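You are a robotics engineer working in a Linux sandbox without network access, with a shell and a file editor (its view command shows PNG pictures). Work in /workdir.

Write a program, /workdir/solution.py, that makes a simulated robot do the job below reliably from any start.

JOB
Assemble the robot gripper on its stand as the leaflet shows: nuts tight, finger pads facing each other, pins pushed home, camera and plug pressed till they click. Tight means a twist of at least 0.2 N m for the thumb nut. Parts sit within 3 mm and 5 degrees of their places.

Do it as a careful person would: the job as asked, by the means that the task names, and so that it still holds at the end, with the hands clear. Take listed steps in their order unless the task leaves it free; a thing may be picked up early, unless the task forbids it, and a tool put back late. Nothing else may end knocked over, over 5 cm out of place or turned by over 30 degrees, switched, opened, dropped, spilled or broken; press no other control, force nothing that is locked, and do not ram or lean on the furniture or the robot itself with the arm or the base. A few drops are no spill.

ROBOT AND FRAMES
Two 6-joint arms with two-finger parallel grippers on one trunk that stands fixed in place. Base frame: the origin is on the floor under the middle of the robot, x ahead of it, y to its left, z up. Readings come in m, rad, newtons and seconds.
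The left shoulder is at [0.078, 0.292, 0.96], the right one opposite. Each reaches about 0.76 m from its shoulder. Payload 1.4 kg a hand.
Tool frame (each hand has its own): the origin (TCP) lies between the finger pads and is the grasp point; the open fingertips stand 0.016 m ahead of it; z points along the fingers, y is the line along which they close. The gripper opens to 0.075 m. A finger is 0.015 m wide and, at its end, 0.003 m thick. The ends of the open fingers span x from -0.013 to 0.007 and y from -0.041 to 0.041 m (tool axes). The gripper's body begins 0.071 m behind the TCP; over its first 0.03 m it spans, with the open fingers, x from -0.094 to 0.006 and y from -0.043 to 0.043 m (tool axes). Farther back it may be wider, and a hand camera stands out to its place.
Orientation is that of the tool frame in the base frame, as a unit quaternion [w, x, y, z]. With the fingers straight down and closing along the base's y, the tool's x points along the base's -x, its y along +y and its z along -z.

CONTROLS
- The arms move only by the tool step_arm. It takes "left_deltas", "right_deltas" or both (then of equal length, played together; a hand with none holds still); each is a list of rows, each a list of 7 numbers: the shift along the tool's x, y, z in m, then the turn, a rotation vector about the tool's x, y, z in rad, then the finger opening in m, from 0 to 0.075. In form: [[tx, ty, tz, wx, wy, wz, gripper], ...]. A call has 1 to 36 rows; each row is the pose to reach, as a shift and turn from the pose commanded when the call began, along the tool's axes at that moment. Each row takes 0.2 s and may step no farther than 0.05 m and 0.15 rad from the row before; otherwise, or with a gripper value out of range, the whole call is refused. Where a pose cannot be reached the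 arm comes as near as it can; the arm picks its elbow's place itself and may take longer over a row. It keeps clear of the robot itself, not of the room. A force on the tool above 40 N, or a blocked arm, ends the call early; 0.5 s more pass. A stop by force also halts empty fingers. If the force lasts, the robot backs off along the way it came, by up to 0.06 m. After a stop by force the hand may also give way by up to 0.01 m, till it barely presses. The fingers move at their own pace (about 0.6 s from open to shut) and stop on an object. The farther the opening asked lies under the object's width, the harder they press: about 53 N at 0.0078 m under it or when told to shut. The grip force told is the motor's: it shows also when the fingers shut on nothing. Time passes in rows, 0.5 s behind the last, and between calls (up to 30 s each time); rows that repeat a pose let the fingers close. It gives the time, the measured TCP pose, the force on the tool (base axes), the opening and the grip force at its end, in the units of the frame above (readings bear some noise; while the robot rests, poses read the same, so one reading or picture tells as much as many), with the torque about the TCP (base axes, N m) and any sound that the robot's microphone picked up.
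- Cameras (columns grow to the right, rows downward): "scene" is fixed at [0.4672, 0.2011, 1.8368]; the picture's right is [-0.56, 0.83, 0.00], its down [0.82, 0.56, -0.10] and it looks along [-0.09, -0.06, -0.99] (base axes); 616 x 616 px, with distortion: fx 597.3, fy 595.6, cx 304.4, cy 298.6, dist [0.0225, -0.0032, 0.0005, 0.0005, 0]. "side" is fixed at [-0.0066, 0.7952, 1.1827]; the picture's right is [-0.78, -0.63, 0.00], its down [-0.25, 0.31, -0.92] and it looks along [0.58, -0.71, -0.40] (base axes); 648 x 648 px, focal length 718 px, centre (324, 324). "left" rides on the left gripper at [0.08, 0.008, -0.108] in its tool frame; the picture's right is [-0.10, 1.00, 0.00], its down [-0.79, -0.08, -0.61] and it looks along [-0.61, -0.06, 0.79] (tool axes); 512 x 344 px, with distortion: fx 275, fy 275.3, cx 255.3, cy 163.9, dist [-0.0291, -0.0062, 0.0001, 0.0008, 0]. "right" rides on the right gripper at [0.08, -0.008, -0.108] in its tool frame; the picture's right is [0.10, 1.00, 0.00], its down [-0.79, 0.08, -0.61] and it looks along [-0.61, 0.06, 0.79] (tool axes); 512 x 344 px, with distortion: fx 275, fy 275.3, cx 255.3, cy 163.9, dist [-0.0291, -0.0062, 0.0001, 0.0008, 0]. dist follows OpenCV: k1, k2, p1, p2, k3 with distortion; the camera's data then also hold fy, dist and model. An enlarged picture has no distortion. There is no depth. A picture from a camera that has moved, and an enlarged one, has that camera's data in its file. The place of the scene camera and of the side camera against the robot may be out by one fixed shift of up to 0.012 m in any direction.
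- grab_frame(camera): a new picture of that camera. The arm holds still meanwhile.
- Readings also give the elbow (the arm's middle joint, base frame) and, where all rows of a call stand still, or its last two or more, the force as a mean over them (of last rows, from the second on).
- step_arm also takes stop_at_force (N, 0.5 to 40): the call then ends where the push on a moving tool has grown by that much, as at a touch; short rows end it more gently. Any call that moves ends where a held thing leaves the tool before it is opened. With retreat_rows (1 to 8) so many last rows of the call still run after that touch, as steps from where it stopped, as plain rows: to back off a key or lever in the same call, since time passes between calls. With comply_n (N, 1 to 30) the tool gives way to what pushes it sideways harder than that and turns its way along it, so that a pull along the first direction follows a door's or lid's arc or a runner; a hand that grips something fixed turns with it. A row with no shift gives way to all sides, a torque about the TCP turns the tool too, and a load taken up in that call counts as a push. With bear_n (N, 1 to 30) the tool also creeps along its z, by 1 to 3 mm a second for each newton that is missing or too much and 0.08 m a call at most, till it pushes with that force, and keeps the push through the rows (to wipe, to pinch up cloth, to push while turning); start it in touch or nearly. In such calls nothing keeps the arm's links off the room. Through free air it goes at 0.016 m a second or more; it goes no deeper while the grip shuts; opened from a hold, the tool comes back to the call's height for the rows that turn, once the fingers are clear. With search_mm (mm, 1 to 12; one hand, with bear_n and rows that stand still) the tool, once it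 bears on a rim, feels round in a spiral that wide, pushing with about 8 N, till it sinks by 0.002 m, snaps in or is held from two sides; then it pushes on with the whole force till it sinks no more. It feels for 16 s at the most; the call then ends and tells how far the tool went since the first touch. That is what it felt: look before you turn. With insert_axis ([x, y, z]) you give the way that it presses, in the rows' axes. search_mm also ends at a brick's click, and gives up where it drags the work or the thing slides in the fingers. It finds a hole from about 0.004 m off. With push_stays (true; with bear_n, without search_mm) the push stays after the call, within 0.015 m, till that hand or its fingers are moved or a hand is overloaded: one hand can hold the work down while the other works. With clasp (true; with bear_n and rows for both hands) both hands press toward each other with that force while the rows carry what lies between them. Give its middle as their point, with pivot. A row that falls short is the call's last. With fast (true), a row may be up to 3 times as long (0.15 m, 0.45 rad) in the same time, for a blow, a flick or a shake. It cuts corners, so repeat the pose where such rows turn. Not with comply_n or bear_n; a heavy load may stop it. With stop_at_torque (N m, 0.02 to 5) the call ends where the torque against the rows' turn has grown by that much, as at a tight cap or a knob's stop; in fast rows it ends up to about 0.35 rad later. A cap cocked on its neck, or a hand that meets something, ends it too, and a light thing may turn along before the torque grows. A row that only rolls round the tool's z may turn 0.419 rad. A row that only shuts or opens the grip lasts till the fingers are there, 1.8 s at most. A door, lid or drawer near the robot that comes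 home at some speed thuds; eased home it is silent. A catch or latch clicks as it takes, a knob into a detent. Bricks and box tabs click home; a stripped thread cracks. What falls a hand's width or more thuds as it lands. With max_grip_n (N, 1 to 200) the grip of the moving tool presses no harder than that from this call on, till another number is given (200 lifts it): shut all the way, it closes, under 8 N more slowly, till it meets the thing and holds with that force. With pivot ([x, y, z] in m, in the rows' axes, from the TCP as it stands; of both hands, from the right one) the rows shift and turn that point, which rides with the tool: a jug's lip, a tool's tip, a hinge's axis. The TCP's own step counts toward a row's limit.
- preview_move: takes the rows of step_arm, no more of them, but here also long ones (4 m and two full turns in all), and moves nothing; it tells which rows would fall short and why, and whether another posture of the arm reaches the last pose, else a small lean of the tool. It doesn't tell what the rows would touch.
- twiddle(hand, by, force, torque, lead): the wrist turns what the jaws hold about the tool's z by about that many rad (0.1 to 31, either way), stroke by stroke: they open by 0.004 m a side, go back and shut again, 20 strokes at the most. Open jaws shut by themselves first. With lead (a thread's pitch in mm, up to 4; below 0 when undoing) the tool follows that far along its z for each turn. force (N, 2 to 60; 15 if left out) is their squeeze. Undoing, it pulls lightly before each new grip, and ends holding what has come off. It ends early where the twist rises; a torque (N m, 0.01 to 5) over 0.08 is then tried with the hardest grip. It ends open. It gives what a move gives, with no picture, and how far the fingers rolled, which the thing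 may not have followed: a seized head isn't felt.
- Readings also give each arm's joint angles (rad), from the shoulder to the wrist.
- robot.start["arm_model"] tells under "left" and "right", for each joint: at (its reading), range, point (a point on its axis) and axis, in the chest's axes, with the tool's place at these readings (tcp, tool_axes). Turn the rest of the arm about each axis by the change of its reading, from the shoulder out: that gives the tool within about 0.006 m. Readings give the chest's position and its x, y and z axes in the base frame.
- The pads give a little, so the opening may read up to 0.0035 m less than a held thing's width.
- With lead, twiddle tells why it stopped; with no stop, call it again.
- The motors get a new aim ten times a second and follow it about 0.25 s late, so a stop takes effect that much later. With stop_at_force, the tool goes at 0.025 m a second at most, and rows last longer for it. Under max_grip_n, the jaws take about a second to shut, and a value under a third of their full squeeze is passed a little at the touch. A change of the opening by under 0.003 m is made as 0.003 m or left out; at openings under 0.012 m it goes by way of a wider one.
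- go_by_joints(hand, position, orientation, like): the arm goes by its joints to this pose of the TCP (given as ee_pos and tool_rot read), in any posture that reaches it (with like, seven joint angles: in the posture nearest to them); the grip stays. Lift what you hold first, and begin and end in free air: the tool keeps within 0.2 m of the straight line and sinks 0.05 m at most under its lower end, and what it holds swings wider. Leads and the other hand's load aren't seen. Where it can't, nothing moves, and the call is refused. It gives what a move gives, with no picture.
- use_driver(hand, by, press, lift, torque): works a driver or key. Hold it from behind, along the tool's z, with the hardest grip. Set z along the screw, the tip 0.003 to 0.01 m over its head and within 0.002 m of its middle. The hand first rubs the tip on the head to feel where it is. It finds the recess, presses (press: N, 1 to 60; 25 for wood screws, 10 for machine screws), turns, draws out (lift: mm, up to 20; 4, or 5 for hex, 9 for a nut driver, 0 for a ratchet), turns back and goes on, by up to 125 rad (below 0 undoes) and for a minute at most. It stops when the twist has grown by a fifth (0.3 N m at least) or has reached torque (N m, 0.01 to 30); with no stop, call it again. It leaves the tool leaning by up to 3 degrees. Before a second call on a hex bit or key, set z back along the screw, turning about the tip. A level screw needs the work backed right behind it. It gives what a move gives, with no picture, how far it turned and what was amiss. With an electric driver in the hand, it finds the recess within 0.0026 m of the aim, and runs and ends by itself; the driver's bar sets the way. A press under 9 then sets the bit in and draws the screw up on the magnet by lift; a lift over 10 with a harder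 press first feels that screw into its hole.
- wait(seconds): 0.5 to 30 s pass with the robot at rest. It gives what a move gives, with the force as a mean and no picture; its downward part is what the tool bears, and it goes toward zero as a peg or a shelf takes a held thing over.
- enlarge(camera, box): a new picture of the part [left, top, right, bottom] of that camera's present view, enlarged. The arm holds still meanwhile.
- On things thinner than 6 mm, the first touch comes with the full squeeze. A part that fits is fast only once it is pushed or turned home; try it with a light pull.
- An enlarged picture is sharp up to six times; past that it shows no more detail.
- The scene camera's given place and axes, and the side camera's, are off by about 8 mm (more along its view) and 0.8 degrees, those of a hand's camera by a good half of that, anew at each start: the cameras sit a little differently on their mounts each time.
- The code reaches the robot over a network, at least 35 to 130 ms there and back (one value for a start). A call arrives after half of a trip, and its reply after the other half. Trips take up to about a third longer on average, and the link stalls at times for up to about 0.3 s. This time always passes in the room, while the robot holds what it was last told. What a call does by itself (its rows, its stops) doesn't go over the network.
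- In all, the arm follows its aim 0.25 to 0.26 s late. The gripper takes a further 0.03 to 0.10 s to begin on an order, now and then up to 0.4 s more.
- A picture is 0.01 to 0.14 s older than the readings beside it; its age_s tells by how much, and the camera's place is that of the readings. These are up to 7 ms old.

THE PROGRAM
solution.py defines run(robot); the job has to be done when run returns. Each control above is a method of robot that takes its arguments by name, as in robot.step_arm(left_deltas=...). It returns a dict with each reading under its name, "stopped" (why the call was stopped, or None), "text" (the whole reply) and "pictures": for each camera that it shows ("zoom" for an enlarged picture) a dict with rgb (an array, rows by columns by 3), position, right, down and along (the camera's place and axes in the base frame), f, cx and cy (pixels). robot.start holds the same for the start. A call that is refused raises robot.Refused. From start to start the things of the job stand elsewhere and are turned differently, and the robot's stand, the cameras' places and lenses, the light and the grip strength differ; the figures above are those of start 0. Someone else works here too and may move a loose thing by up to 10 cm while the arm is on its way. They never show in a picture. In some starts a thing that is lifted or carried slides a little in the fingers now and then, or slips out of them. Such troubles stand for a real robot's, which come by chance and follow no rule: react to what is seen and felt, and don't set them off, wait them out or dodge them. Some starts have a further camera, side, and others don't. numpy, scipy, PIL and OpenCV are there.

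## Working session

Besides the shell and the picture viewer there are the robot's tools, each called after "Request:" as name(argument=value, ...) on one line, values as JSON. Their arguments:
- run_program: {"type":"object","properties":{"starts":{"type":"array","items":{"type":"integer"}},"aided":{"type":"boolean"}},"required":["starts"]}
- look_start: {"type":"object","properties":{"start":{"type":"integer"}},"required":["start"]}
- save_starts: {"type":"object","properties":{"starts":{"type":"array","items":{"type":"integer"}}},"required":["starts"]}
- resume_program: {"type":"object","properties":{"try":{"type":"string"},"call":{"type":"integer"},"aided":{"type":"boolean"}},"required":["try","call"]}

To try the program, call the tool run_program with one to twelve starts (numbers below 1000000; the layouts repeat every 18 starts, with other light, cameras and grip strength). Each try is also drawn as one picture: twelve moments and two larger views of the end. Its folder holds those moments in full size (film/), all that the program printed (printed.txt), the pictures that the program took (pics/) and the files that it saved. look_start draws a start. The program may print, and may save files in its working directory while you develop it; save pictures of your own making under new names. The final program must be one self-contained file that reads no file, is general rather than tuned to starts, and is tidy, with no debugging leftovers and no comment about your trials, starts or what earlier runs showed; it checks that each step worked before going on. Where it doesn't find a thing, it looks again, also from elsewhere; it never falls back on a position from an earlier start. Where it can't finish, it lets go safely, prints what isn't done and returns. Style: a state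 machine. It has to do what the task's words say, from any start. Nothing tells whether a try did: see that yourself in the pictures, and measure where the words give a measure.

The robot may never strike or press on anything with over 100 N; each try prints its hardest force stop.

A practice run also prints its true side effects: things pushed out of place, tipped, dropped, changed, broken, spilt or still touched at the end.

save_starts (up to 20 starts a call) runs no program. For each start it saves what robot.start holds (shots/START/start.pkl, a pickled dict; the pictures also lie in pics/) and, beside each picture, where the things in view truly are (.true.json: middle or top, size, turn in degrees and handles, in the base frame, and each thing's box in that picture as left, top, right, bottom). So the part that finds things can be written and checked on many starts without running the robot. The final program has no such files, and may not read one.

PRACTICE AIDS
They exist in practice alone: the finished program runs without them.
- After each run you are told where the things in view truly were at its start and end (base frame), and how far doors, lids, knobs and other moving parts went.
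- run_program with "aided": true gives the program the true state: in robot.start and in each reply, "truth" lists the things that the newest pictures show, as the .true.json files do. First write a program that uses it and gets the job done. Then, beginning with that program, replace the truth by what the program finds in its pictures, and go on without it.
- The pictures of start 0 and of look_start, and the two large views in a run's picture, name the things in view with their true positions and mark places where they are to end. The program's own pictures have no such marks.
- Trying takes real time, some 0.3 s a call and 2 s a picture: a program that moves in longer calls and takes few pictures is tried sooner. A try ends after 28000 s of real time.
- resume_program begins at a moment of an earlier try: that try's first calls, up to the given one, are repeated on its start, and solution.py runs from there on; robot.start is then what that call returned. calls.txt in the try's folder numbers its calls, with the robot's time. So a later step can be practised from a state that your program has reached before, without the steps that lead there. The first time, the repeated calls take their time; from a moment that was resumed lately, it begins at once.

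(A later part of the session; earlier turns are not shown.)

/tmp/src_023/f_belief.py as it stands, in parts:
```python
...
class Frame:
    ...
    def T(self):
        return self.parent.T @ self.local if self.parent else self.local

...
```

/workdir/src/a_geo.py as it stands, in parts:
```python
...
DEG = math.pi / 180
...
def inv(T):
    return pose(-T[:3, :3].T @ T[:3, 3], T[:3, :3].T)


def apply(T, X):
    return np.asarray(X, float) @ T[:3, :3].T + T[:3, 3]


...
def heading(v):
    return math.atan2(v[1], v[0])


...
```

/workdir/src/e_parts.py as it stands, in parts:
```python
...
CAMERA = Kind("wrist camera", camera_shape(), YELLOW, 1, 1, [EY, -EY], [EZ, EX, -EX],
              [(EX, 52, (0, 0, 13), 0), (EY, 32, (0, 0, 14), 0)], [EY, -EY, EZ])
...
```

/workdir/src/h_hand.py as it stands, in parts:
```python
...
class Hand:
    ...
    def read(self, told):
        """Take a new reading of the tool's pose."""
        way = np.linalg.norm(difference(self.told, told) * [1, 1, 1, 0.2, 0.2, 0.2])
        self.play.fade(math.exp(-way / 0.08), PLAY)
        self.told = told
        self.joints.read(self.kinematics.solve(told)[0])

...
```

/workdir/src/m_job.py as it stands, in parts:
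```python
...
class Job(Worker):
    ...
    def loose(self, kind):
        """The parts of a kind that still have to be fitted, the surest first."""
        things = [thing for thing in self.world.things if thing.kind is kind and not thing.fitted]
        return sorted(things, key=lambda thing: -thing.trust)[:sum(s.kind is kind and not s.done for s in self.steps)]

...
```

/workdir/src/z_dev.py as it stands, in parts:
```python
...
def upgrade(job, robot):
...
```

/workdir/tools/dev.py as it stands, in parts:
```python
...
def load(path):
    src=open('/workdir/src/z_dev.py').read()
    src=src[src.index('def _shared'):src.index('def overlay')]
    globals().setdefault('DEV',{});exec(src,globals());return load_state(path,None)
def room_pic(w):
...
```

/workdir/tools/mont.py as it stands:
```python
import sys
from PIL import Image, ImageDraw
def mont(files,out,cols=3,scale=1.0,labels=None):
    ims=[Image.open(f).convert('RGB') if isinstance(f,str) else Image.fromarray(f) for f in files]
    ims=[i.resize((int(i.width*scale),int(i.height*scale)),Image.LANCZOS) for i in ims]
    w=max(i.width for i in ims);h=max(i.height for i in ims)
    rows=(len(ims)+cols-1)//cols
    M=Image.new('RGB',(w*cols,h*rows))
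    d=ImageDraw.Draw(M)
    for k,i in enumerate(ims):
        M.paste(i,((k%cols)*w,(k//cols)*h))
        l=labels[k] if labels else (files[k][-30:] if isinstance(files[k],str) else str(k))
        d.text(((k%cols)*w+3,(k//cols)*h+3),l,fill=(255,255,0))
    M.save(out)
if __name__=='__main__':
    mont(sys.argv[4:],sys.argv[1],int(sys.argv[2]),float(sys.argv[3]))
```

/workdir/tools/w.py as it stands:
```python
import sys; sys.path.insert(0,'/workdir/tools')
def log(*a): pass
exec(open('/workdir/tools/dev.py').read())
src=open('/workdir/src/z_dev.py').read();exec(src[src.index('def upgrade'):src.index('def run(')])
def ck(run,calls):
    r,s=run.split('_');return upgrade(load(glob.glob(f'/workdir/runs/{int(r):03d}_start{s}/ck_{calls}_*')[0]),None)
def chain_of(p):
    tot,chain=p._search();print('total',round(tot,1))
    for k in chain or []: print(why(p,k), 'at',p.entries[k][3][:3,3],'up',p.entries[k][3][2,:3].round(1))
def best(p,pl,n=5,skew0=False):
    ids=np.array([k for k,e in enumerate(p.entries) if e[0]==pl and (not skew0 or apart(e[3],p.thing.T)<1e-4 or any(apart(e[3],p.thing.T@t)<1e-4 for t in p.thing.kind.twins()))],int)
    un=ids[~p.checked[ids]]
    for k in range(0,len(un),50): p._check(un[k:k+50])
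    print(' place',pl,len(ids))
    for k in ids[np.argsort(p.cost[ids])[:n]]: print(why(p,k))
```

Request:
run_program(starts=[44,63,46,47,48,49,50,51,53,70])

```text
start 44: the program ran to its end; ended at 1289 s after 1304 calls; force stops 2, the hardest at 40 N; side effects: none; picture: runs/038_start44/film.png
truly, at the start (base frame, m): spacer plate middle [0.362, 0.294, 0.726], turned 92.0 degrees; camera bracket middle [0.383, -0.097, 0.725], turned -95.0 degrees; gripper body middle [0.634, 0.39, 0.753], turned 14.0 degrees; padded finger middle [0.461, 0.309, 0.754], turned 50.0 degrees; lock pin middle [0.561, -0.031, 0.727], turned -109.0 degrees; padded finger middle [0.559, 0.081, 0.754], turned -107.0 degrees; lock pin middle [0.49, -0.049, 0.727], turned -95.0 degrees; thumb nut middle [0.381, 0.024, 0.733], turned 177.0 degrees; thumb nut middle [0.454, 0.227, 0.733], turned 86.0 degrees; wrist camera middle [0.558, 0.165, 0.736], turned -156.0 degrees; link plug middle [0.54, -0.187, 0.727], turned -83.0 degrees; stem middle [0.38, -0.335, 0.744], turned -90.0 degrees; pop shield middle [0.5, -0.309, 0.812], turned -90.0 degrees; shock cradle middle [0.39, -0.255, 0.74], turned -90.0 degrees; cast foot middle [0.458, -0.44, 0.735], turned -90.0 degrees; microphone body middle [0.385, -0.645, 0.755], turned -90.0 degrees
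truly, at the end (base frame, m): spacer plate middle [0.485, 0.11, 0.768], turned 90.0 degrees; camera bracket middle [0.458, 0.11, 0.779], turned -90.0 degrees; gripper body middle [0.485, 0.11, 0.817], turned -90.0 degrees; padded finger middle [0.485, 0.125, 0.864], turned -90.0 degrees; lock pin middle [0.474, 0.093, 0.84], turned -90.0 degrees; padded finger middle [0.485, 0.094, 0.864], turned 90.0 degrees; lock pin middle [0.474, 0.127, 0.84], turned -90.0 degrees; thumb nut middle [0.485, 0.167, 0.805], turned -4.0 degrees; thumb nut middle [0.485, 0.053, 0.805], turned -130.0 degrees; wrist camera middle [0.429, 0.11, 0.795], turned -90.0 degrees; link plug middle [0.429, 0.094, 0.818], turned 152.0 degrees; stem middle [0.38, -0.335, 0.744], turned -90.0 degrees; shock cradle middle [0.39, -0.255, 0.74], turned -90.0 degrees; pop shield middle [0.5, -0.309, 0.812], turned -90.0 degrees; cast foot middle [0.458, -0.44, 0.735], turned -90.0 degrees; microphone body middle [0.385, -0.645, 0.755], turned -90.0 degrees

start 63: the program ran to its end; ended at 1395 s after 1374 calls; force stops 1, the hardest at 40 N; side effects: none; picture: runs/038_start63/film.png
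truly, at the start (base frame, m): spacer plate middle [0.56, 0.106, 0.726], turned -131.0 degrees; camera bracket middle [0.303, -0.209, 0.725], turned 47.0 degrees; gripper body middle [0.612, 0.041, 0.753], turned -134.0 degrees; padded finger middle [0.448, -0.028, 0.754], turned 76.0 degrees; lock pin middle [0.432, -0.256, 0.727], turned -155.0 degrees; padded finger middle [0.517, -0.153, 0.76], turned 45.0 degrees; lock pin middle [0.409, -0.171, 0.727], turned -150.0 degrees; thumb nut middle [0.402, -0.053, 0.733], turned -106.0 degrees; thumb nut middle [0.559, -0.076, 0.733], turned 96.0 degrees; wrist camera middle [0.721, 0.109, 0.736], turned 55.0 degrees; link plug middle [0.465, -0.226, 0.727], turned -70.0 degrees; pop shield middle [0.206, -0.431, 0.812], turned -135.0 degrees; battery middle [0.252, -0.384, 0.749], turned -135.0 degrees; shock cradle middle [0.166, -0.315, 0.74], turned -135.0 degrees; leaflet middle [0.614, -0.254, 0.867], turned -137.0 degrees; stem middle [0.103, -0.364, 0.744], turned -135.0 degrees
truly, at the end (base frame, m): spacer plate middle [0.492, -0.124, 0.768], turned -135.0 degrees; camera bracket middle [0.473, -0.105, 0.779], turned -135.0 degrees; gripper body middle [0.492, -0.123, 0.817], turned -135.0 degrees; padded finger middle [0.481, -0.134, 0.864], turned 45.0 degrees; lock pin middle [0.496, -0.103, 0.84], turned -135.0 degrees; padded finger middle [0.503, -0.113, 0.864], turned -135.0 degrees; lock pin middle [0.471, -0.127, 0.84], turned -135.0 degrees; thumb nut middle [0.451, -0.164, 0.805], turned -75.0 degrees; thumb nut middle [0.532, -0.083, 0.805], turned -46.0 degrees; wrist camera middle [0.452, -0.084, 0.795], turned -135.0 degrees; link plug middle [0.442, -0.095, 0.818], turned -159.0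 degrees; pop shield middle [0.206, -0.431, 0.812], turned -135.0 degrees; stem middle [0.103, -0.364, 0.744], turned -135.0 degrees; battery middle [0.252, -0.384, 0.749], turned -135.0 degrees; shock cradle middle [0.166, -0.315, 0.74], turned -135.0 degrees; leaflet middle [0.232, -0.642, 0.867], turned -135.0 degrees

start 46: the program ran to its end; ended at 1140 s after 1108 calls; force stops 0; side effects: none; picture: runs/038_start46/film.png
truly, at the start (base frame, m): spacer plate middle [0.364, 0.149, 0.726], turned -87.0 degrees; camera bracket middle [0.364, -0.193, 0.725], turned -127.0 degrees; gripper body middle [0.445, 0.155, 0.753], turned -91.0 degrees; padded finger middle [0.336, 0.298, 0.754], turned -155.0 degrees; lock pin middle [0.496, -0.071, 0.727], turned -84.0 degrees; padded finger middle [0.552, 0.02, 0.754], turned 91.0 degrees; lock pin middle [0.547, -0.127, 0.727], turned -86.0 degrees; thumb nut middle [0.395, -0.012, 0.733], turned -71.0 degrees; thumb nut middle [0.557, 0.07, 0.733], turned -162.0 degrees; wrist camera middle [0.613, 0.314, 0.736], turned 33.0 degrees; link plug middle [0.486, -0.134, 0.727], turned 161.0 degrees; stem middle [0.38, -0.435, 0.744], turned -90.0 degrees; shock cradle middle [0.39, -0.355, 0.74], turned -90.0 degrees; pop shield middle [0.5, -0.409, 0.812], turned -90.0 degrees; cast foot middle [0.459, -0.54, 0.735], turned -90.0 degrees; battery middle [0.5, -0.343, 0.749], turned -90.0 degrees
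truly, at the end (base frame, m): spacer plate middle [0.485, 0.01, 0.768], turned -90.0 degrees; camera bracket middle [0.458, 0.01, 0.779], turned -90.0 degrees; gripper body middle [0.485, 0.01, 0.817], turned -90.0 degrees; padded finger middle [0.485, 0.025, 0.864], turned -90.0 degrees; lock pin middle [0.474, 0.027, 0.84], turned -90.0 degrees; padded finger middle [0.485, -0.006, 0.864], turned 90.0 degrees; lock pin middle [0.474, -0.007, 0.84], turned -90.0 degrees; thumb nut middle [0.485, -0.047, 0.805], turned -27.0 degrees; thumb nut middle [0.485, 0.067, 0.805], turned 152.0 degrees; wrist camera middle [0.613, 0.314, 0.736], turned 33.0 degrees; link plug middle [0.486, -0.134, 0.727], turned 161.0 degrees; stem middle [0.38, -0.435, 0.744], turned -90.0 degrees; shock cradle middle [0.39, -0.355, 0.74], turned -90.0 degrees; bottle cap middle [0.48, 0.6, 1.048], turned -90.0 degrees; water bottle middle [0.48, 0.6, 0.95], turned -90.0 degrees; pop shield middle [0.5, -0.409, 0.812], turned -90.0 degrees
Not done: the wrist camera is not fitted.
Not done: the link plug is not fitted.

start 47: the program ran to its end; ended at 1263 s after 1327 calls; force stops 0; side effects: none; picture: runs/038_start47/film.png
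truly, at the start (base frame, m): spacer plate middle [0.398, 0.362, 0.726], turned -87.0 degrees; camera bracket middle [0.438, -0.014, 0.725], turned 7.0 degrees; gripper body middle [0.485, 0.35, 0.753], turned -90.0 degrees; padded finger middle [0.624, 0.201, 0.754], turned 80.0 degrees; lock pin middle [0.555, 0.03, 0.727], turned -99.0 degrees; padded finger middle [0.401, 0.112, 0.754], turned -45.0 degrees; lock pin middle [0.61, -0.016, 0.727], turned -76.0 degrees; thumb nut middle [0.555, 0.247, 0.733], turned 2.0 degrees; thumb nut middle [0.511, -0.107, 0.733], turned 125.0 degrees; wrist camera middle [0.661, 0.447, 0.736], turned 50.0 degrees; link plug middle [0.596, -0.111, 0.727], turned 32.0 degrees; shock cradle middle [0.44, -0.205, 0.74], turned -90.0 degrees; stem middle [0.43, -0.285, 0.744], turned -90.0 degrees; pop shield middle [0.55, -0.259, 0.812], turned -90.0 degrees; battery middle [0.55, -0.193, 0.749], turned -90.0 degrees; cast foot middle [0.509, -0.39, 0.735], turned -90.0 degrees
truly, at the end (base frame, m): spacer plate middle [0.535, 0.16, 0.768], turned -90.0 degrees; camera bracket middle [0.508, 0.16, 0.779], turned -90.0 degrees; gripper body middle [0.535, 0.16, 0.817], turned -90.0 degrees; padded finger middle [0.535, 0.144, 0.864], turned 90.0 degrees; lock pin middle [0.524, 0.177, 0.84], turned -90.0 degrees; padded finger middle [0.535, 0.175, 0.864], turned -90.0 degrees; lock pin middle [0.524, 0.143, 0.84], turned -90.0 degrees; thumb nut middle [0.535, 0.103, 0.805], turned -55.0 degrees; thumb nut middle [0.535, 0.217, 0.805], turned 112.0 degrees; wrist camera middle [0.661, 0.447, 0.736], turned 50.0 degrees; link plug middle [0.596, -0.111, 0.727], turned 32.0 degrees; stem middle [0.43, -0.285, 0.744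], turned -90.0 degrees; microphone body middle [0.435, -0.595, 0.755], turned -90.0 degrees
Not done: the wrist camera is not fitted.
Not done: the link plug is not fitted.

start 48: the program ran to its end; ended at 1890 s after 1820 calls; force stops 1, the hardest at 40 N; side effects: none; picture: runs/038_start48/film.png
truly, at the start (base frame, m): spacer plate middle [0.377, 0.261, 0.726], turned 89.0 degrees; camera bracket middle [0.45, -0.072, 0.725], turned 109.0 degrees; gripper body middle [0.478, 0.272, 0.753], turned -94.0 degrees; padded finger middle [0.403, 0.374, 0.754], turned -3.0 degrees; lock pin middle [0.605, -0.061, 0.727], turned -92.0 degrees; padded finger middle [0.449, 0.386, 0.754], turned 7.0 degrees; lock pin middle [0.565, -0.11, 0.727], turned -99.0 degrees; thumb nut middle [0.612, 0.135, 0.733], turned -45.0 degrees; thumb nut middle [0.441, 0.132, 0.733], turned -107.0 degrees; wrist camera middle [0.579, 0.375, 0.736], turned -6.0 degrees; link plug middle [0.403, -0.206, 0.727], turned 145.0 degrees; bottle cap middle [0.53, 0.65, 1.048], turned -90.0 degrees; shock cradle middle [0.44, -0.305, 0.74], turned -90.0 degrees; water bottle middle [0.53, 0.65, 0.95], turned -90.0 degrees; pop shield middle [0.55, -0.359, 0.812], turned -90.0 degrees; stem middle [0.43, -0.385, 0.744], turned -90.0 degrees
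truly, at the end (base frame, m): spacer plate middle [0.535, 0.06, 0.768], turned -90.0 degrees; camera bracket middle [0.508, 0.06, 0.779], turned -90.0 degrees; gripper body middle [0.535, 0.06, 0.817], turned 90.0 degrees; padded finger middle [0.535, 0.076, 0.864], turned -91.0 degrees; lock pin middle [0.524, 0.077, 0.84], turned -90.0 degrees; padded finger middle [0.535, 0.045, 0.864], turned 90.0 degrees; lock pin middle [0.524, 0.043, 0.84], turned -90.0 degrees; thumb nut middle [0.535, 0.117, 0.805], turned -88.0 degrees; thumb nut middle [0.535, 0.003, 0.805], turned -35.0 degrees; wrist camera middle [0.479, 0.06, 0.795], turned -90.0 degrees; link plug middle [0.479, 0.045, 0.818], turned -154.0 degrees; stem middle [0.43, -0.385, 0.744], turned -90.0 degrees; shock cradle middle [0.44, -0.305, 0.74], turned -90.0 degrees; pop shield middle [0.55, -0.359, 0.812], turned -90.0 degrees; bottle cap middle [0.53, 0.65, 1.048], turned -90.0 degrees

start 49: the program ran to its end; ended at 1222 s after 1282 calls; force stops 0; side effects: none; picture: runs/038_start49/film.png
truly, at the start (base frame, m): spacer plate middle [0.383, 0.278, 0.726], turned -88.0 degrees; camera bracket middle [0.392, -0.09, 0.725], turned 86.0 degrees; gripper body middle [0.46, 0.208, 0.753], turned -96.0 degrees; padded finger middle [0.36, 0.16, 0.754], turned -52.0 degrees; lock pin middle [0.499, -0.067, 0.727], turned -103.0 degrees; padded finger middle [0.627, 0.311, 0.754], turned -64.0 degrees; lock pin middle [0.504, -0.149, 0.727], turned -58.0 degrees; thumb nut middle [0.35, 0.379, 0.733], turned 96.0 degrees; thumb nut middle [0.56, 0.071, 0.733], turned -77.0 degrees; wrist camera middle [0.565, 0.384, 0.736], turned -126.0 degrees; link plug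 middle [0.382, 0.08, 0.727], turned 21.0 degrees; shock cradle middle [0.39, -0.305, 0.74], turned -90.0 degrees; battery middle [0.5, -0.293, 0.749], turned -90.0 degrees; pop shield middle [0.5, -0.359, 0.812], turned -90.0 degrees; leaflet middle [0.659, 0.059, 0.867], turned -89.0 degrees; stem middle [0.38, -0.385, 0.744], turned -90.0 degrees
truly, at the end (base frame, m): spacer plate middle [0.485, 0.06, 0.768], turned -90.0 degrees; camera bracket middle [0.458, 0.06, 0.779], turned -90.0 degrees; gripper body middle [0.485, 0.06, 0.817], turned 90.0 degrees; padded finger middle [0.485, 0.075, 0.864], turned -90.0 degrees; lock pin middle [0.474, 0.077, 0.84], turned -90.0 degrees; padded finger middle [0.485, 0.044, 0.864], turned 90.0 degrees; lock pin middle [0.474, 0.043, 0.84], turned -90.0 degrees; thumb nut middle [0.485, 0.117, 0.805], turned -128.0 degrees; thumb nut middle [0.485, 0.003, 0.805], turned -157.0 degrees; wrist camera middle [0.565, 0.384, 0.736], turned -126.0 degrees; link plug middle [0.352, 0.086, 0.727], turned -60.0 degrees; stem middle [0.38, -0.385, 0.744], turned -90.0 degrees; shock cradle middle [0.39, -0.305, 0.74], turned -90.0 degrees; pop shield middle [0.5, -0.359, 0.812], turned -90.0 degrees; water bottle middle [0.48, 0.65, 0.95], turned -90.0 degrees; cast foot middle [0.459, -0.49, 0.735], turned -90.0 degrees
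Not done: the wrist camera is not fitted.
Not done: the link plug is not fitted.

start 50: the program ran to its end; ended at 1066 s after 1048 calls; force stops 0; side effects: none; picture: runs/038_start50/film.png
truly, at the start (base frame, m): spacer plate middle [0.374, 0.242, 0.726], turned -89.0 degrees; camera bracket middle [0.387, -0.097, 0.725], turned 161.0 degrees; gripper body middle [0.448, 0.232, 0.753], turned 91.0 degrees; padded finger middle [0.407, 0.118, 0.754], turned 42.0 degrees; lock pin middle [0.534, -0.064, 0.727], turned -122.0 degrees; padded finger middle [0.441, 0.354, 0.754], turned 36.0 degrees; lock pin middle [0.534, -0.118, 0.727], turned -76.0 degrees; thumb nut middle [0.395, 0.01, 0.733], turned -94.0 degrees; thumb nut middle [0.554, 0.142, 0.733], turned 38.0 degrees; wrist camera middle [0.626, 0.317, 0.736], turned 10.0 degrees; link plug middle [0.557, -0.206, 0.727], turned -133.0 degrees; stem middle [0.38, -0.385, 0.744], turned -90.0 degrees; pop shield middle [0.5, -0.359, 0.812], turned -90.0 degrees; shock cradle middle [0.39, -0.305, 0.74], turned -90.0 degrees; cast foot middle [0.458, -0.49, 0.735], turned -90.0 degrees; bottle cap middle [0.48, 0.65, 1.048], turned -90.0 degrees
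truly, at the end (base frame, m): spacer plate middle [0.485, 0.06, 0.768], turned -90.0 degrees; camera bracket middle [0.458, 0.06, 0.779], turned -90.0 degrees; gripper body middle [0.485, 0.06, 0.817], turned 90.0 degrees; padded finger middle [0.485, 0.044, 0.864], turned 90.0 degrees; lock pin middle [0.474, 0.077, 0.84], turned -90.0 degrees; padded finger middle [0.485, 0.075, 0.864], turned -90.0 degrees; lock pin middle [0.473, 0.043, 0.84], turned -90.0 degrees; thumb nut middle [0.485, 0.003, 0.805], turned -139.0 degrees; thumb nut middle [0.485, 0.117, 0.805], turned -33.0 degrees; wrist camera middle [0.626, 0.317, 0.736], turned 10.0 degrees; link plug middle [0.557, -0.206, 0.727], turned -133.0 degrees; stem middle [0.38, -0.385, 0.744], turned -90.0 degrees; shock cradle middle [0.39, -0.305, 0.74], turned -90.0 degrees; bottle cap middle [0.48, 0.65, 1.048], turned -90.0 degrees; pop shield middle [0.5, -0.359, 0.812], turned -90.0 degrees; water bottle middle [0.48, 0.65, 0.95], turned -90.0 degrees
Not done: the wrist camera is not fitted.
Not done: the link plug is not fitted.

start 51: the program ran to its end; ended at 1356 s after 1389 calls; force stops 1, the hardest at 40 N; side effects: grip leaflet is still touched; picture: runs/038_start51/film.png
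truly, at the start (base frame, m): spacer plate middle [0.405, 0.116, 0.726], turned -174.0 degrees; camera bracket middle [0.394, -0.278, 0.725], turned -112.0 degrees; gripper body middle [0.471, 0.242, 0.753], turned 71.0 degrees; padded finger middle [0.398, 0.26, 0.754], turned -16.0 degrees; lock pin middle [0.423, -0.16, 0.727], turned -95.0 degrees; padded finger middle [0.579, 0.06, 0.754], turned -37.0 degrees; lock pin middle [0.536, -0.155, 0.727], turned -122.0 degrees; thumb nut middle [0.564, -0.092, 0.733], turned 50.0 degrees; thumb nut middle [0.375, -0.101, 0.733], turned 129.0 degrees; wrist camera middle [0.619, 0.257, 0.736], turned -167.0 degrees; link plug middle [0.338, -0.029, 0.727], turned 28.0 degrees; shock cradle middle [0.39, -0.405, 0.74], turned -90.0 degrees; leaflet middle [0.671, -0.031, 0.867], turned -89.0 degrees; battery middle [0.5, -0.393, 0.749], turned -90.0 degrees; pop shield middle [0.5, -0.459, 0.812], turned -90.0 degrees; stem middle [0.38, -0.485, 0.744], turned -90.0 degrees
truly, at the end (base frame, m): spacer plate middle [0.485, -0.04, 0.768], turned -90.0 degrees; camera bracket middle [0.458, -0.04, 0.779], turned -90.0 degrees; gripper body middle [0.485, -0.04, 0.817], turned 90.0 degrees; padded finger middle [0.485, -0.056, 0.864], turned 90.0 degrees; lock pin middle [0.474, -0.057, 0.84], turned -90.0 degrees; padded finger middle [0.485, -0.024, 0.864], turned -90.0 degrees; lock pin middle [0.474, -0.023, 0.84], turned -90.0 degrees; thumb nut middle [0.485, 0.017, 0.805], turned -85.0 degrees; thumb nut middle [0.485, -0.097, 0.805], turned -159.0 degrees; wrist camera middle [0.622, 0.255, 0.736], turned -163.0 degrees; link plug middle [0.338, -0.029, 0.727], turned 28.0 degrees; leaflet middle [0.619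, -0.01, 0.871], turned -114.0 degrees; shock cradle middle [0.39, -0.405, 0.74], turned -90.0 degrees; water bottle middle [0.48, 0.55, 0.95], turned -90.0 degrees; stem middle [0.38, -0.485, 0.744], turned -90.0 degrees; blue-pad gripper finger middle [0.478, 0.5, 0.486], turned -167.0 degrees
Not done: the wrist camera is not fitted.
Not done: the link plug is not fitted.

start 53: the program ran to its end; ended at 269 s after 533 calls; force stops 0; side effects: none; picture: runs/038_start53/film.png
truly, at the start (base frame, m): spacer plate middle [0.55, 0.144, 0.726], turned -131.0 degrees; camera bracket middle [0.291, -0.183, 0.725], turned -136.0 degrees; gripper body middle [0.563, -0.009, 0.753], turned 33.0 degrees; padded finger middle [0.63, 0.082, 0.754], turned -121.0 degrees; lock pin middle [0.412, -0.155, 0.727], turned -145.0 degrees; padded finger middle [0.394, -0.076, 0.754], turned 29.0 degrees; lock pin middle [0.392, -0.229, 0.727], turned -133.0 degrees; thumb nut middle [0.482, 0.06, 0.733], turned 139.0 degrees; thumb nut middle [0.599, -0.125, 0.733], turned -115.0 degrees; wrist camera middle [0.435, 0.001, 0.736], turned -8.0 degrees; link plug middle [0.471, -0.226, 0.727], turned 15.0 degrees; battery middle [0.252, -0.384, 0.749], turned -135.0 degrees; pop shield middle [0.206, -0.431, 0.812], turned -135.0 degrees; shock cradle middle [0.166, -0.315, 0.74], turned -135.0 degrees; leaflet middle [0.621, -0.254, 0.867], turned -135.0 degrees; cast foot middle [0.084, -0.494, 0.735], turned -135.0 degrees
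truly, at the end (base frame, m): spacer plate middle [0.55, 0.144, 0.726], turned -131.0 degrees; camera bracket middle [0.291, -0.183, 0.725], turned -136.0 degrees; gripper body middle [0.563, -0.009, 0.753], turned 33.0 degrees; padded finger middle [0.382, -0.028, 0.754], turned 148.0 degrees; lock pin middle [0.412, -0.155, 0.727], turned -145.0 degrees; padded finger middle [0.394, -0.076, 0.754], turned 29.0 degrees; lock pin middle [0.392, -0.229, 0.727], turned -133.0 degrees; thumb nut middle [0.482, 0.06, 0.733], turned 139.0 degrees; thumb nut middle [0.323, -0.089, 0.733], turned -62.0 degrees; wrist camera middle [0.435, 0.001, 0.736], turned -8.0 degrees; link plug middle [0.353, -0.063, 0.728], turned -152.0 degrees; pop shield middle [0.206, -0.431, 0.812], turned -135.0 degrees; leaflet middle [0.232, -0.642, 0.867], turned -135.0 degrees; battery middle [0.252, -0.384, 0.749], turned -135.0 degrees; shock cradle middle [0.166, -0.315, 0.74], turned -135.0 degrees; cast foot middle [0.084, -0.494, 0.735], turned -135.0 degrees
Not done: the spacer plate is not fitted.
Not done: the camera bracket is not fitted.
Not done: the gripper body is not fitted.
Not done: the thumb nut is not fitted.
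Not done: the thumb nut is not fitted.
Not done: the padded finger is not fitted.
Not done: the padded finger is not fitted.
Not done: the lock pin is not fitted.
Not done: the lock pin is not fitted.
Not done: the wrist camera is not fitted.
Not done: the link plug is not fitted.

start 70: the program ran to its end; ended at 1177 s after 1148 calls; force stops 0; side effects: none; picture: runs/038_start70/film.png
truly, at the start (base frame, m): spacer plate middle [0.417, 0.162, 0.726], turned -85.0 degrees; camera bracket middle [0.46, -0.239, 0.725], turned -101.0 degrees; gripper body middle [0.503, 0.18, 0.753], turned -100.0 degrees; padded finger middle [0.55, 0.045, 0.754], turned 149.0 degrees; lock pin middle [0.555, -0.127, 0.727], turned -96.0 degrees; padded finger middle [0.555, 0.282, 0.754], turned -23.0 degrees; lock pin middle [0.576, -0.221, 0.727], turned -96.0 degrees; thumb nut middle [0.382, -0.046, 0.733], turned 111.0 degrees; thumb nut middle [0.421, -0.112, 0.733], turned -126.0 degrees; wrist camera middle [0.443, 0.029, 0.736], turned 5.0 degrees; link plug middle [0.665, -0.298, 0.727], turned 51.0 degrees; shock cradle middle [0.44, -0.405, 0.74], turned -90.0 degrees; water bottle middle [0.53, 0.55, 0.95], turned -90.0 degrees; pop shield middle [0.55, -0.459, 0.812], turned -90.0 degrees; battery middle [0.55, -0.393, 0.749], turned -90.0 degrees; stem middle [0.43, -0.485, 0.744], turned -90.0 degrees
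truly, at the end (base frame, m): spacer plate middle [0.535, -0.04, 0.768], turned -90.0 degrees; camera bracket middle [0.508, -0.04, 0.779], turned -90.0 degrees; gripper body middle [0.535, -0.041, 0.817], turned -90.0 degrees; padded finger middle [0.535, -0.056, 0.864], turned 90.0 degrees; lock pin middle [0.524, -0.024, 0.84], turned -90.0 degrees; padded finger middle [0.535, -0.025, 0.864], turned -90.0 degrees; lock pin middle [0.524, -0.058, 0.84], turned -90.0 degrees; thumb nut middle [0.535, 0.017, 0.805], turned -3.0 degrees; thumb nut middle [0.535, -0.097, 0.805], turned -62.0 degrees; wrist camera middle [0.479, -0.04, 0.795], turned -91.0 degrees; link plug middle [0.479, -0.055, 0.818], turned 166.0 degrees; shock cradle middle [0.44, -0.405, 0.74], turned -90.0 degrees; stem middle [0.43, -0.485, 0.744], turned -90.0 degrees; water bottle middle [0.53, 0.55, 0.95], turned -90.0 degrees
```

```bash
cd /workdir; awk 'NR%15<3' mon.txt | head -30; cat tools/st.py | head -30; python3 tools/st.py 038_start46 | tail -15; python3 tools/st.py 038_start50 | tail -8
```

```text
19:14:43
 19:14:43 up  7:07,  0 users,  load average: 0.91, 0.68, 0.43
Mem:            3984        2623         602          13        1009        1361
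19:19:43
 19:19:43 up  7:12,  0 users,  load average: 1.64, 1.15, 0.69
Mem:            3984        2401         478          13        1365        1583
19:24:43
 19:24:43 up  7:17,  0 users,  load average: 2.59, 2.40, 1.45
Mem:            3984        2185        1216          13         845        1799
19:29:43
 19:29:43 up  7:22,  0 users,  load average: 0.30, 1.23, 1.21
Mem:            3984        2174        1270          13         804        1810
19:34:43
 19:34:43 up  7:27,  0 users,  load average: 0.41, 0.70, 0.98
Mem:            3984        2211        1346          13         693        1773
19:39:43
 19:39:43 up  7:32,  0 users,  load average: 0.77, 0.53, 0.81
Mem:            3984        2222        1029          13        1004        1762
19:44:43
 19:44:43 up  7:37,  0 users,  load average: 0.75, 0.62, 0.77
Mem:            3984        1642        1613          13        1006        2342
19:49:43
 19:49:43 up  7:42,  0 users,  load average: 0.62, 0.66, 0.76
Mem:            3984         836        2558          13         867        3147
19:54:43
 19:54:43 up  7:47,  0 users,  load average: 0.19, 0.56, 0.71
Mem:            3984         613        2967          13         680        3371
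19:59:43
 19:59:43 up  7:52,  0 users,  load average: 0.04, 0.26, 0.53
Mem:            3984         590        3067          13         603        3394
import sys,re,glob
# st.py RUN[_start] : one compact line per plan
for a in sys.argv[1:]:
  r,_,s=a.partition('_')
  for d in sorted(glob.glob(f'/workdir/runs/{int(r):03d}_start{s or "*"}'),key=lambda d:int(d.split('start')[1])):
    out=[];cnt={}
    def flush():
        for k,v in cnt.items(): out.append(f'{k}{v}')
        cnt.clear()
    for l in open(d+'/log.txt'):
        m=re.match(r'\[(\d+)\|(\d+)\] (.*)',l)
        if not m:
            if 'Error' in l: out.append(l.strip()[:100])
            continue
        t,b=m[2],m[3].split()
        if not b: continue
        if b[0]=='PLAN':
            flush()
            out.append(f'| {t} {b[2][:4]} {b[3][0]}{float(b[4]):.0f}{"" if b[5]=="True" else "~"}' if b[1]!='regrip' else f'REGRIP')
        elif b[0]=='STATE' and b[1] in('find','back_off','put_back','withdraw','recover','finish','survey'): flush();out.append(b[1].upper()+(t if b[1] in('find','finish') else ''))
        elif b[:2]==['at','peck']: cnt['p']=cnt.get('p',0)+1
        elif b[:2]==['at','stroke']: cnt['s']=cnt.get('s',0)+1
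        elif b[0]=='seat': flush();z=float(re.findall(r'-?\d+\.\d*',m[3])[2]);out[-1:]=[f'z{z}'] if out[-1][0]=='z' else [out[-1],f'z{z}']
        elif b[0]=='MISHAP': flush();out.append('!'+' '.join(b[1:])[:60])
        elif 'heard:' in b: flush();out.append('"'+b[b.index('heard:')+1])
    flush();print(d.split('/')[-1],' '.join(out),'\n')
```

View /workdir/runs/038_start51/film.png

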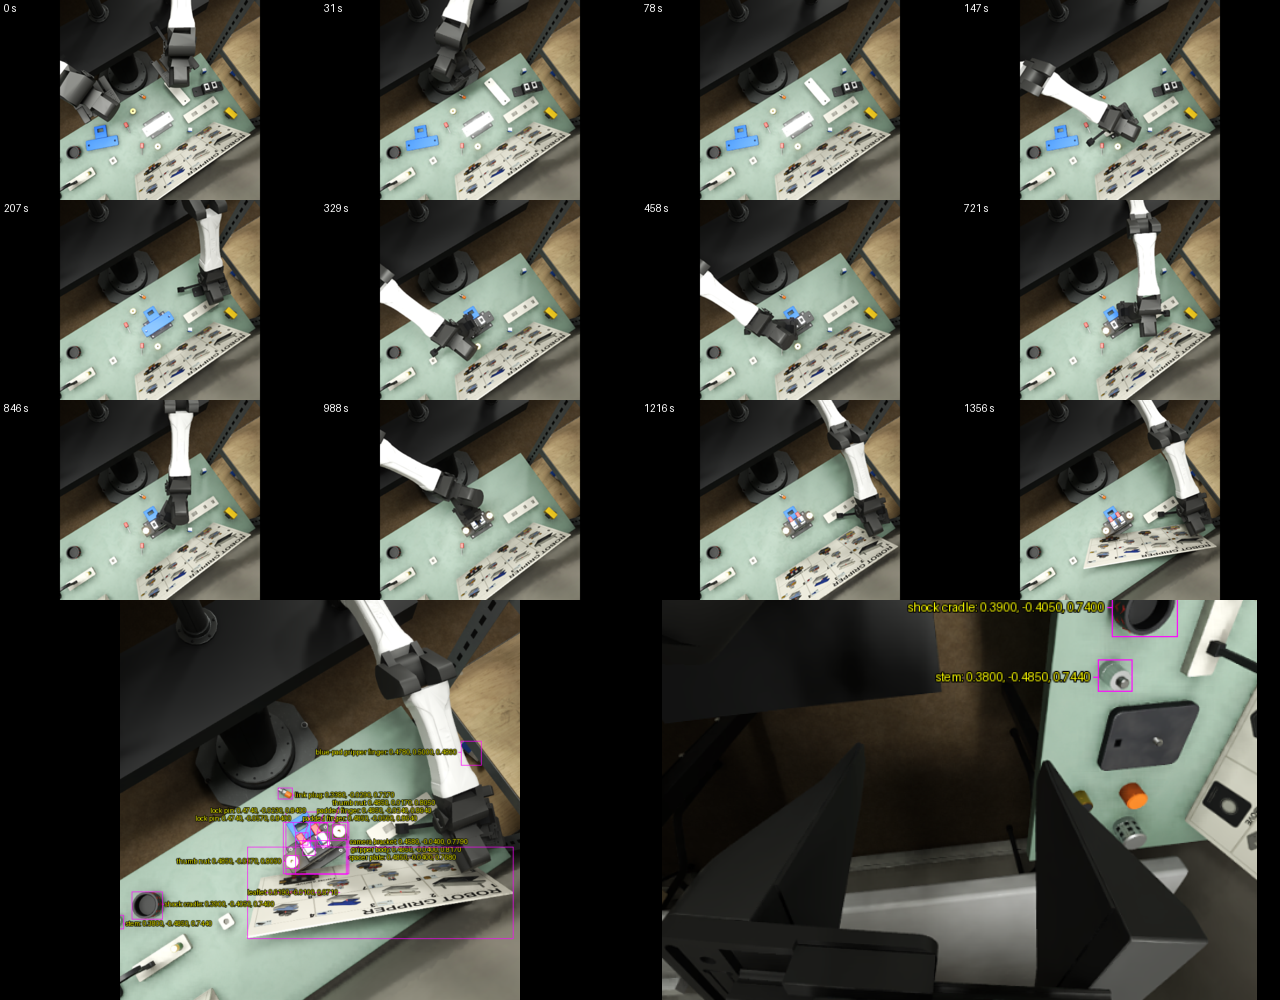

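```bash
cd /workdir; python3 tools/st.py 38 | cut -c1-1500
```

```text
038_start44 SURVEY FIND249 | 315 came l12~ | 366 plat l2 p1 z1.1 | 419 brac l2 p1 z0.8 | 469 body l0 p1 z1.3 | 539 nut l1 p1 s36 z0.7 | 865 nut l4 p1 s49 z1.6 REGRIP s1 z0.4 | 1304 fing l0 p1 z-0.6 | 1362 fing l5 | 1378 fing l5 !stopped in row 1 (left hand): the force on the tool passed i RECOVER !stopped in row 1 (left hand): the force on the tool passed i RECOVER | 1402 fing r6~ FIND1418 | 1476 fing r8~ | 1518 fing l2 p1 z-0.1 | 1586 pin l3 p1 z0.8 | 1666 pin l3 BACK_OFF | 1691 pin r4 p1 z1.0 | 1795 came r6~ | 1835 came r1 p1 "snap z0.2 | 1934 plug r9~ | 1976 plug l4 p1 z3.9 REGRIP "snap z-1.4 FINISH2139 

038_start46 SURVEY | 266 plat l2 p1 z0.8 | 326 brac r2 !the camera bracket has left the hand RECOVER FIND350 | 374 brac r2 p2 z0.2 | 433 body l0 p1 z1.0 | 527 nut l2 p1 s33 z0.6 | 886 nut r2 !the thumb nut has left the hand RECOVER FIND919 | 966 nut r2 p1 s34 z0.6 | 1329 fing l1 p1 z-0.4 | 1388 fing l4 p2 z-0.2 | 1467 pin r3 p1 z0.8 | 1558 pin r11~ | 1595 pin r3 p1 z1.5 FINISH1847 

038_start47 SURVEY | 287 fing l10~ | 342 plat l2 p2 z1.3 | 406 brac l3 p1 z-0.2 | 470 body l0 p1 z0.5 | 538 nut l4 p1 s32 z-0.1 | 906 nut l10~ FIND946 | 959 nut r4 !the thumb nut has left the hand RECOVER FIND983 | 1010 nut r5 p1 s39 z0.0 | 1409 fing l0 p1 z-0.5 | 1466 fing l1 p1 z0.0 | 1529 pin l3 p1 z0.5 | 1605 pin l4 p32 WITHDRAW PUT_BACK | 1913 pin l8 p1 z0.9 FINISH2143 

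038_start48 SURVEY FIND257 | 382 plat l2 p1 z0.2 | 447 brac r10~ FIND501 | 576 brac l3 p1 z0.3 FIND650 | 798 body l0 p1 z0.7 | 869 nut r3 p1 s7 !something holds the hand back RECOVER z5.1 REGRIP s12 !something holds the hand back RECOVER z4.0 REGRIP s7 !something holds the hand back RECOVER z3.1 REGRIP s4 !something holds the hand back RECOVER z3.7 REGRIP s8 !something holds the hand back RECOVER z1.7 REGRIP s4 !something holds the hand back RECOVER z0.9 REGRIP s3 !something holds the hand back RECOVER z0.2 | 2011 nut l4 p1 s34 z0.3 | 2404 fing l0 p2 z-0.1 | 2467 fing l6~ | 2491 fing l6~ | 2525 fing l1 p1 z-0.2 | 2592 pin r3 p6 z1.9 REGRIP z0.1 | 2735 pin r6 p1 z0.6 | 2806 came l9~ | 2841 came l2 p1 "snap z0.1 | 2923 plug r6 !stopped in row 3 (right hand): the force on the tool passed  RECOVER | 2941 plug l6 p1 "snap z-0.9 FINISH3051 

038_start49 SURVEY FIND248 | 305 plug l9~ | 364 plat l2 p1 z1.9 | 433 brac l5 p1 z1.2 | 491 body l0 !the gripper body has shifted in the jaws RECOVER p1 z1.6 | 569 nut l2 p4 s38 z1.0 | 990 nut l15~ | 1042 nut r3 p1 s28 z0.7 | 1382 fing l0 p1 z0.1 | 1463 fing l6~ | 1504 fing l6~ | 1517 fing l5~ !the padded finger has left the hand RECOVER FIND1535 | 1567 fing l5~ | 1607 fing r1 BACK_OFF | 1636 fing l1 p1 z-0.5 | 1742 pin l3 p1 z0.7 | 1824 pin r10~ | 1866 pin l3 p1 z0.7 FINISH2096 

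038_start50 SURVEY | 274 pin r12~ | 333 plat l2 p1 z1.0 | 381 brac l2 p1 z0.5 | 435 body l0 p1 z0.9 | 527 nut l2 p1 s39 z1.1 | 956 nut r3 BACK_OFF | 979 nut r3 p1 s26 z0.9 | 1276 fing l0 p1 z-0.3 | 1359 fing r1 p2 z-0.1 | 1425 pin l3 p1 z0.7 | 1503 pin r3 p2 z4.1 REGRIP z1.1 FINISH1798 

038_start51 SURVEY FIND223 FIND254 | 357 plat r2 p1 z1.1 | 422 brac r2 p1 z0.5 | 473 body l0 !stopped in row 5 (left hand): the held thing left the tool;  RECOVER PUT_BACK !stopped in row 2 (left hand): the force on the tool passed i RECOVER | 592 body r0 p1 z0.6 | 659 nut r2 p1 s32 z0.4 | 964 nut r6~ | 1012 nut l2 p1 s36 z0.8 | 1461 fing l0 p1 z-0.2 | 1539 fing l4~ | 1572 fing r0 p1 z-0.3 | 1643 pin r3 p1 z1.0 | 1740 pin r8~ BACK_OFF | 1764 pin r8~ BACK_OFF | 1780 pin r11~ | 1816 pin r3 p1 z0.9 | 1893 came l32~ BACK_OFF | 1929 came l35~ BACK_OFF | 1961 came l37~ !something holds the hand back RECOVER | 1984 came l38~ BACK_OFF | 2024 came l40~ !something holds the hand back RECOVER | 2044 came l41~ BACK_OFF | 2074 came l43~ !something holds the hand back RECOVER | 2097 came l44~ BACK_OFF | 2132 came l47~ !something holds the hand back RECOVER | 2166 came l50~ | 2176 came l44~ | 2190 came l50~ !something holds the hand back RECOVER | 2208 came l46~ !something holds the hand back RECOVER | 2230 came l50~ !something holds the hand back RECOVER 

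038_start53 SURVEY | 260 nut r17~ | 373 plug r10~ | 425 fing l5~ FINISH665 

038_start63 SURVEY | 235 nut r22~ BACK_OFF | 312 nut r19~ | 371 fing r4~ | 445 plat l8~ | 501 plat r3 p1 z0.9 | 557 brac r2 !something holds the hand back RECOVER | 605 brac r6 p1 z0.3 | 663 body l1 p1 z0.9 | 731 nut r4 p1 s41 z0.5 | 1280 nut r12 p1 s64 z0.5 | 1748 fing r0 p1 z0.3 | 1810 fing r5 p1 z-0.1 | 1876 pin r2 p14 z0.3 | 2026 pin r4 p5 z0.3 | 2120 came l34~ | 2172 came r8~ | 2215 came r1 p1 "snap z0.3 | 2318 plug r11~ | 2348 plug r4 !stopped in row 2 (right hand): the force on the tool passed  RECOVER | 2373 plug r5 | 2382 plug r6 p1 "snap z-1.0 FINISH2454 

038_start70 SURVEY FIND207 | 232 fing l6~ | 349 plat r3 p1 z0.5 | 404 brac r2 p1 z0.6 | 455 body l1 p1 z0.6 | 523 nut r3 p1 s32 z0.7 | 830 nut l3 p1 s39 z0.6 | 1198 fing r0 p1 z-0.6 | 1270 fing l1 p1 z-0.8 | 1336 pin r3 p1 z1.1 | 1414 pin r11~ | 1443 pin r3 p1 z1.0 | 1516 came r10~ | 1559 came l6~ | 1599 came l2 p1 "snap z0.1 | 1698 plug r18~ | 1773 plug r4 "pop p3 "snap, z-0.8 FINISH1944 
```

```bash
cd /workdir; export OMP_NUM_THREADS=1; sed -n 51,61p tools/dev.py; cat > /tmp/a.py <<'EOF'
exec(open('/workdir/tools/w.py').read())
def last(run,k=-2):
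    fs=sorted(glob.glob(f'/workdir/runs/{run}/ck_*'),key=lambda f:int(f.split('ck_')[1].split('_')[0]))
    job=upgrade(load(fs[k]),None);w=job.world
    return job,w
ims=[]
for s in (46,47,49,50,51,53):
    job,w=last(f'038_start{s}',0 if s==51 else -2)
    t=job.loose(CAMERA)[0];print(s,t.middle,t.T[2,:3],apply(inv(w.room.T),t.middle),w.room.low,w.room.high,'yaw',heading((inv(w.room.T)@t.T)[:3,0])/DEG)
    ims.append(room_pic(w))
cv2.imwrite('v/a.png',np.vstack([np.hstack(ims[k:k+2]) for k in (0,2,4)])[...,::-1])
ims=[]
for n in (10,11,13,14,15,17):
    ims.append(cv2.resize(cv2.imread(f'/workdir/shots/{n}/pics/000_scene.png'),None,fx=0.8,fy=0.8,interpolation=cv2.INTER_AREA))
cv2.imwrite('v/b.png',np.vstack([np.hstack(ims[:3]),np.hstack(ims[3:])]))
EOF
python3 /tmp/a.py
```

```text
def room_pic(w):
    r=w.room;r._build();tb,tp=r.maps;low,high=r.low,r.high
    h=((tp[:,:,:r.air.shape[2]]==0)*np.arange(1,r.air.shape[2]+1)).max(2)
    h=cv2.resize(h.astype(np.uint8),r.floor.shape[::-1],interpolation=cv2.INTER_NEAREST)
    im=np.zeros(r.floor.shape+(3,),np.uint8);im[r.floor]=(60,110,70);im[tb<=0]=(200,200,200)
    im[h>0]=cv2.applyColorMap((h*9).astype(np.uint8),cv2.COLORMAP_JET)[...,::-1][h>0]
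    f=lambda X:((X[...,:2]-r.LOW[:2])/r.CELL).astype(int)
    for t in w.things:
        a=f(apply(inv(r.T)@t.T,t.shape.cloud)).clip(0,np.array(im.shape[:2])-1);im[a[:,0],a[:,1]]=(255,255,0) if t.trust>0.1 else (255,0,255)
    a,b=f(low),f(high);cv2.rectangle(im,(int(a[1]),int(a[0])),(int(b[1]),int(b[0])),(255,255,255))
    return np.ascontiguousarray(im.transpose(1,0,2)[::-1])
46 [0.613 0.297 0.736] [ 0.004  1.    -0.004] [-0.306  0.128  0.016] [-0.361 -0.192] [0.709 0.251] yaw 122.88118125764692
47 [0.679 0.441 0.736] [ 0.002  1.    -0.002] [-0.288  0.127  0.016] [-0.361 -0.187] [0.709 0.251] yaw 139.4463950531511
49 [0.563 0.386 0.736] [-0.011  1.     0.003] [-0.325  0.08   0.016] [-0.365 -0.181] [0.621 0.251] yaw -36.34036072731623
50 [0.609 0.314 0.736] [ 0.007  1.    -0.002] [-0.258  0.143  0.016] [-0.363 -0.189] [0.719 0.251] yaw 99.4097186015564
51 [0.619 0.252 0.736] [-0.004  1.     0.001] [-0.299  0.134  0.016] [-0.361 -0.181] [0.501 0.247] yaw -76.49087798046223
53 [ 0.429 -0.003  0.736] [-0.001  1.     0.001] [-0.049 -0.129  0.016] [-0.359 -0.185] [0.511 0.249] yaw 126.55242713101539
```

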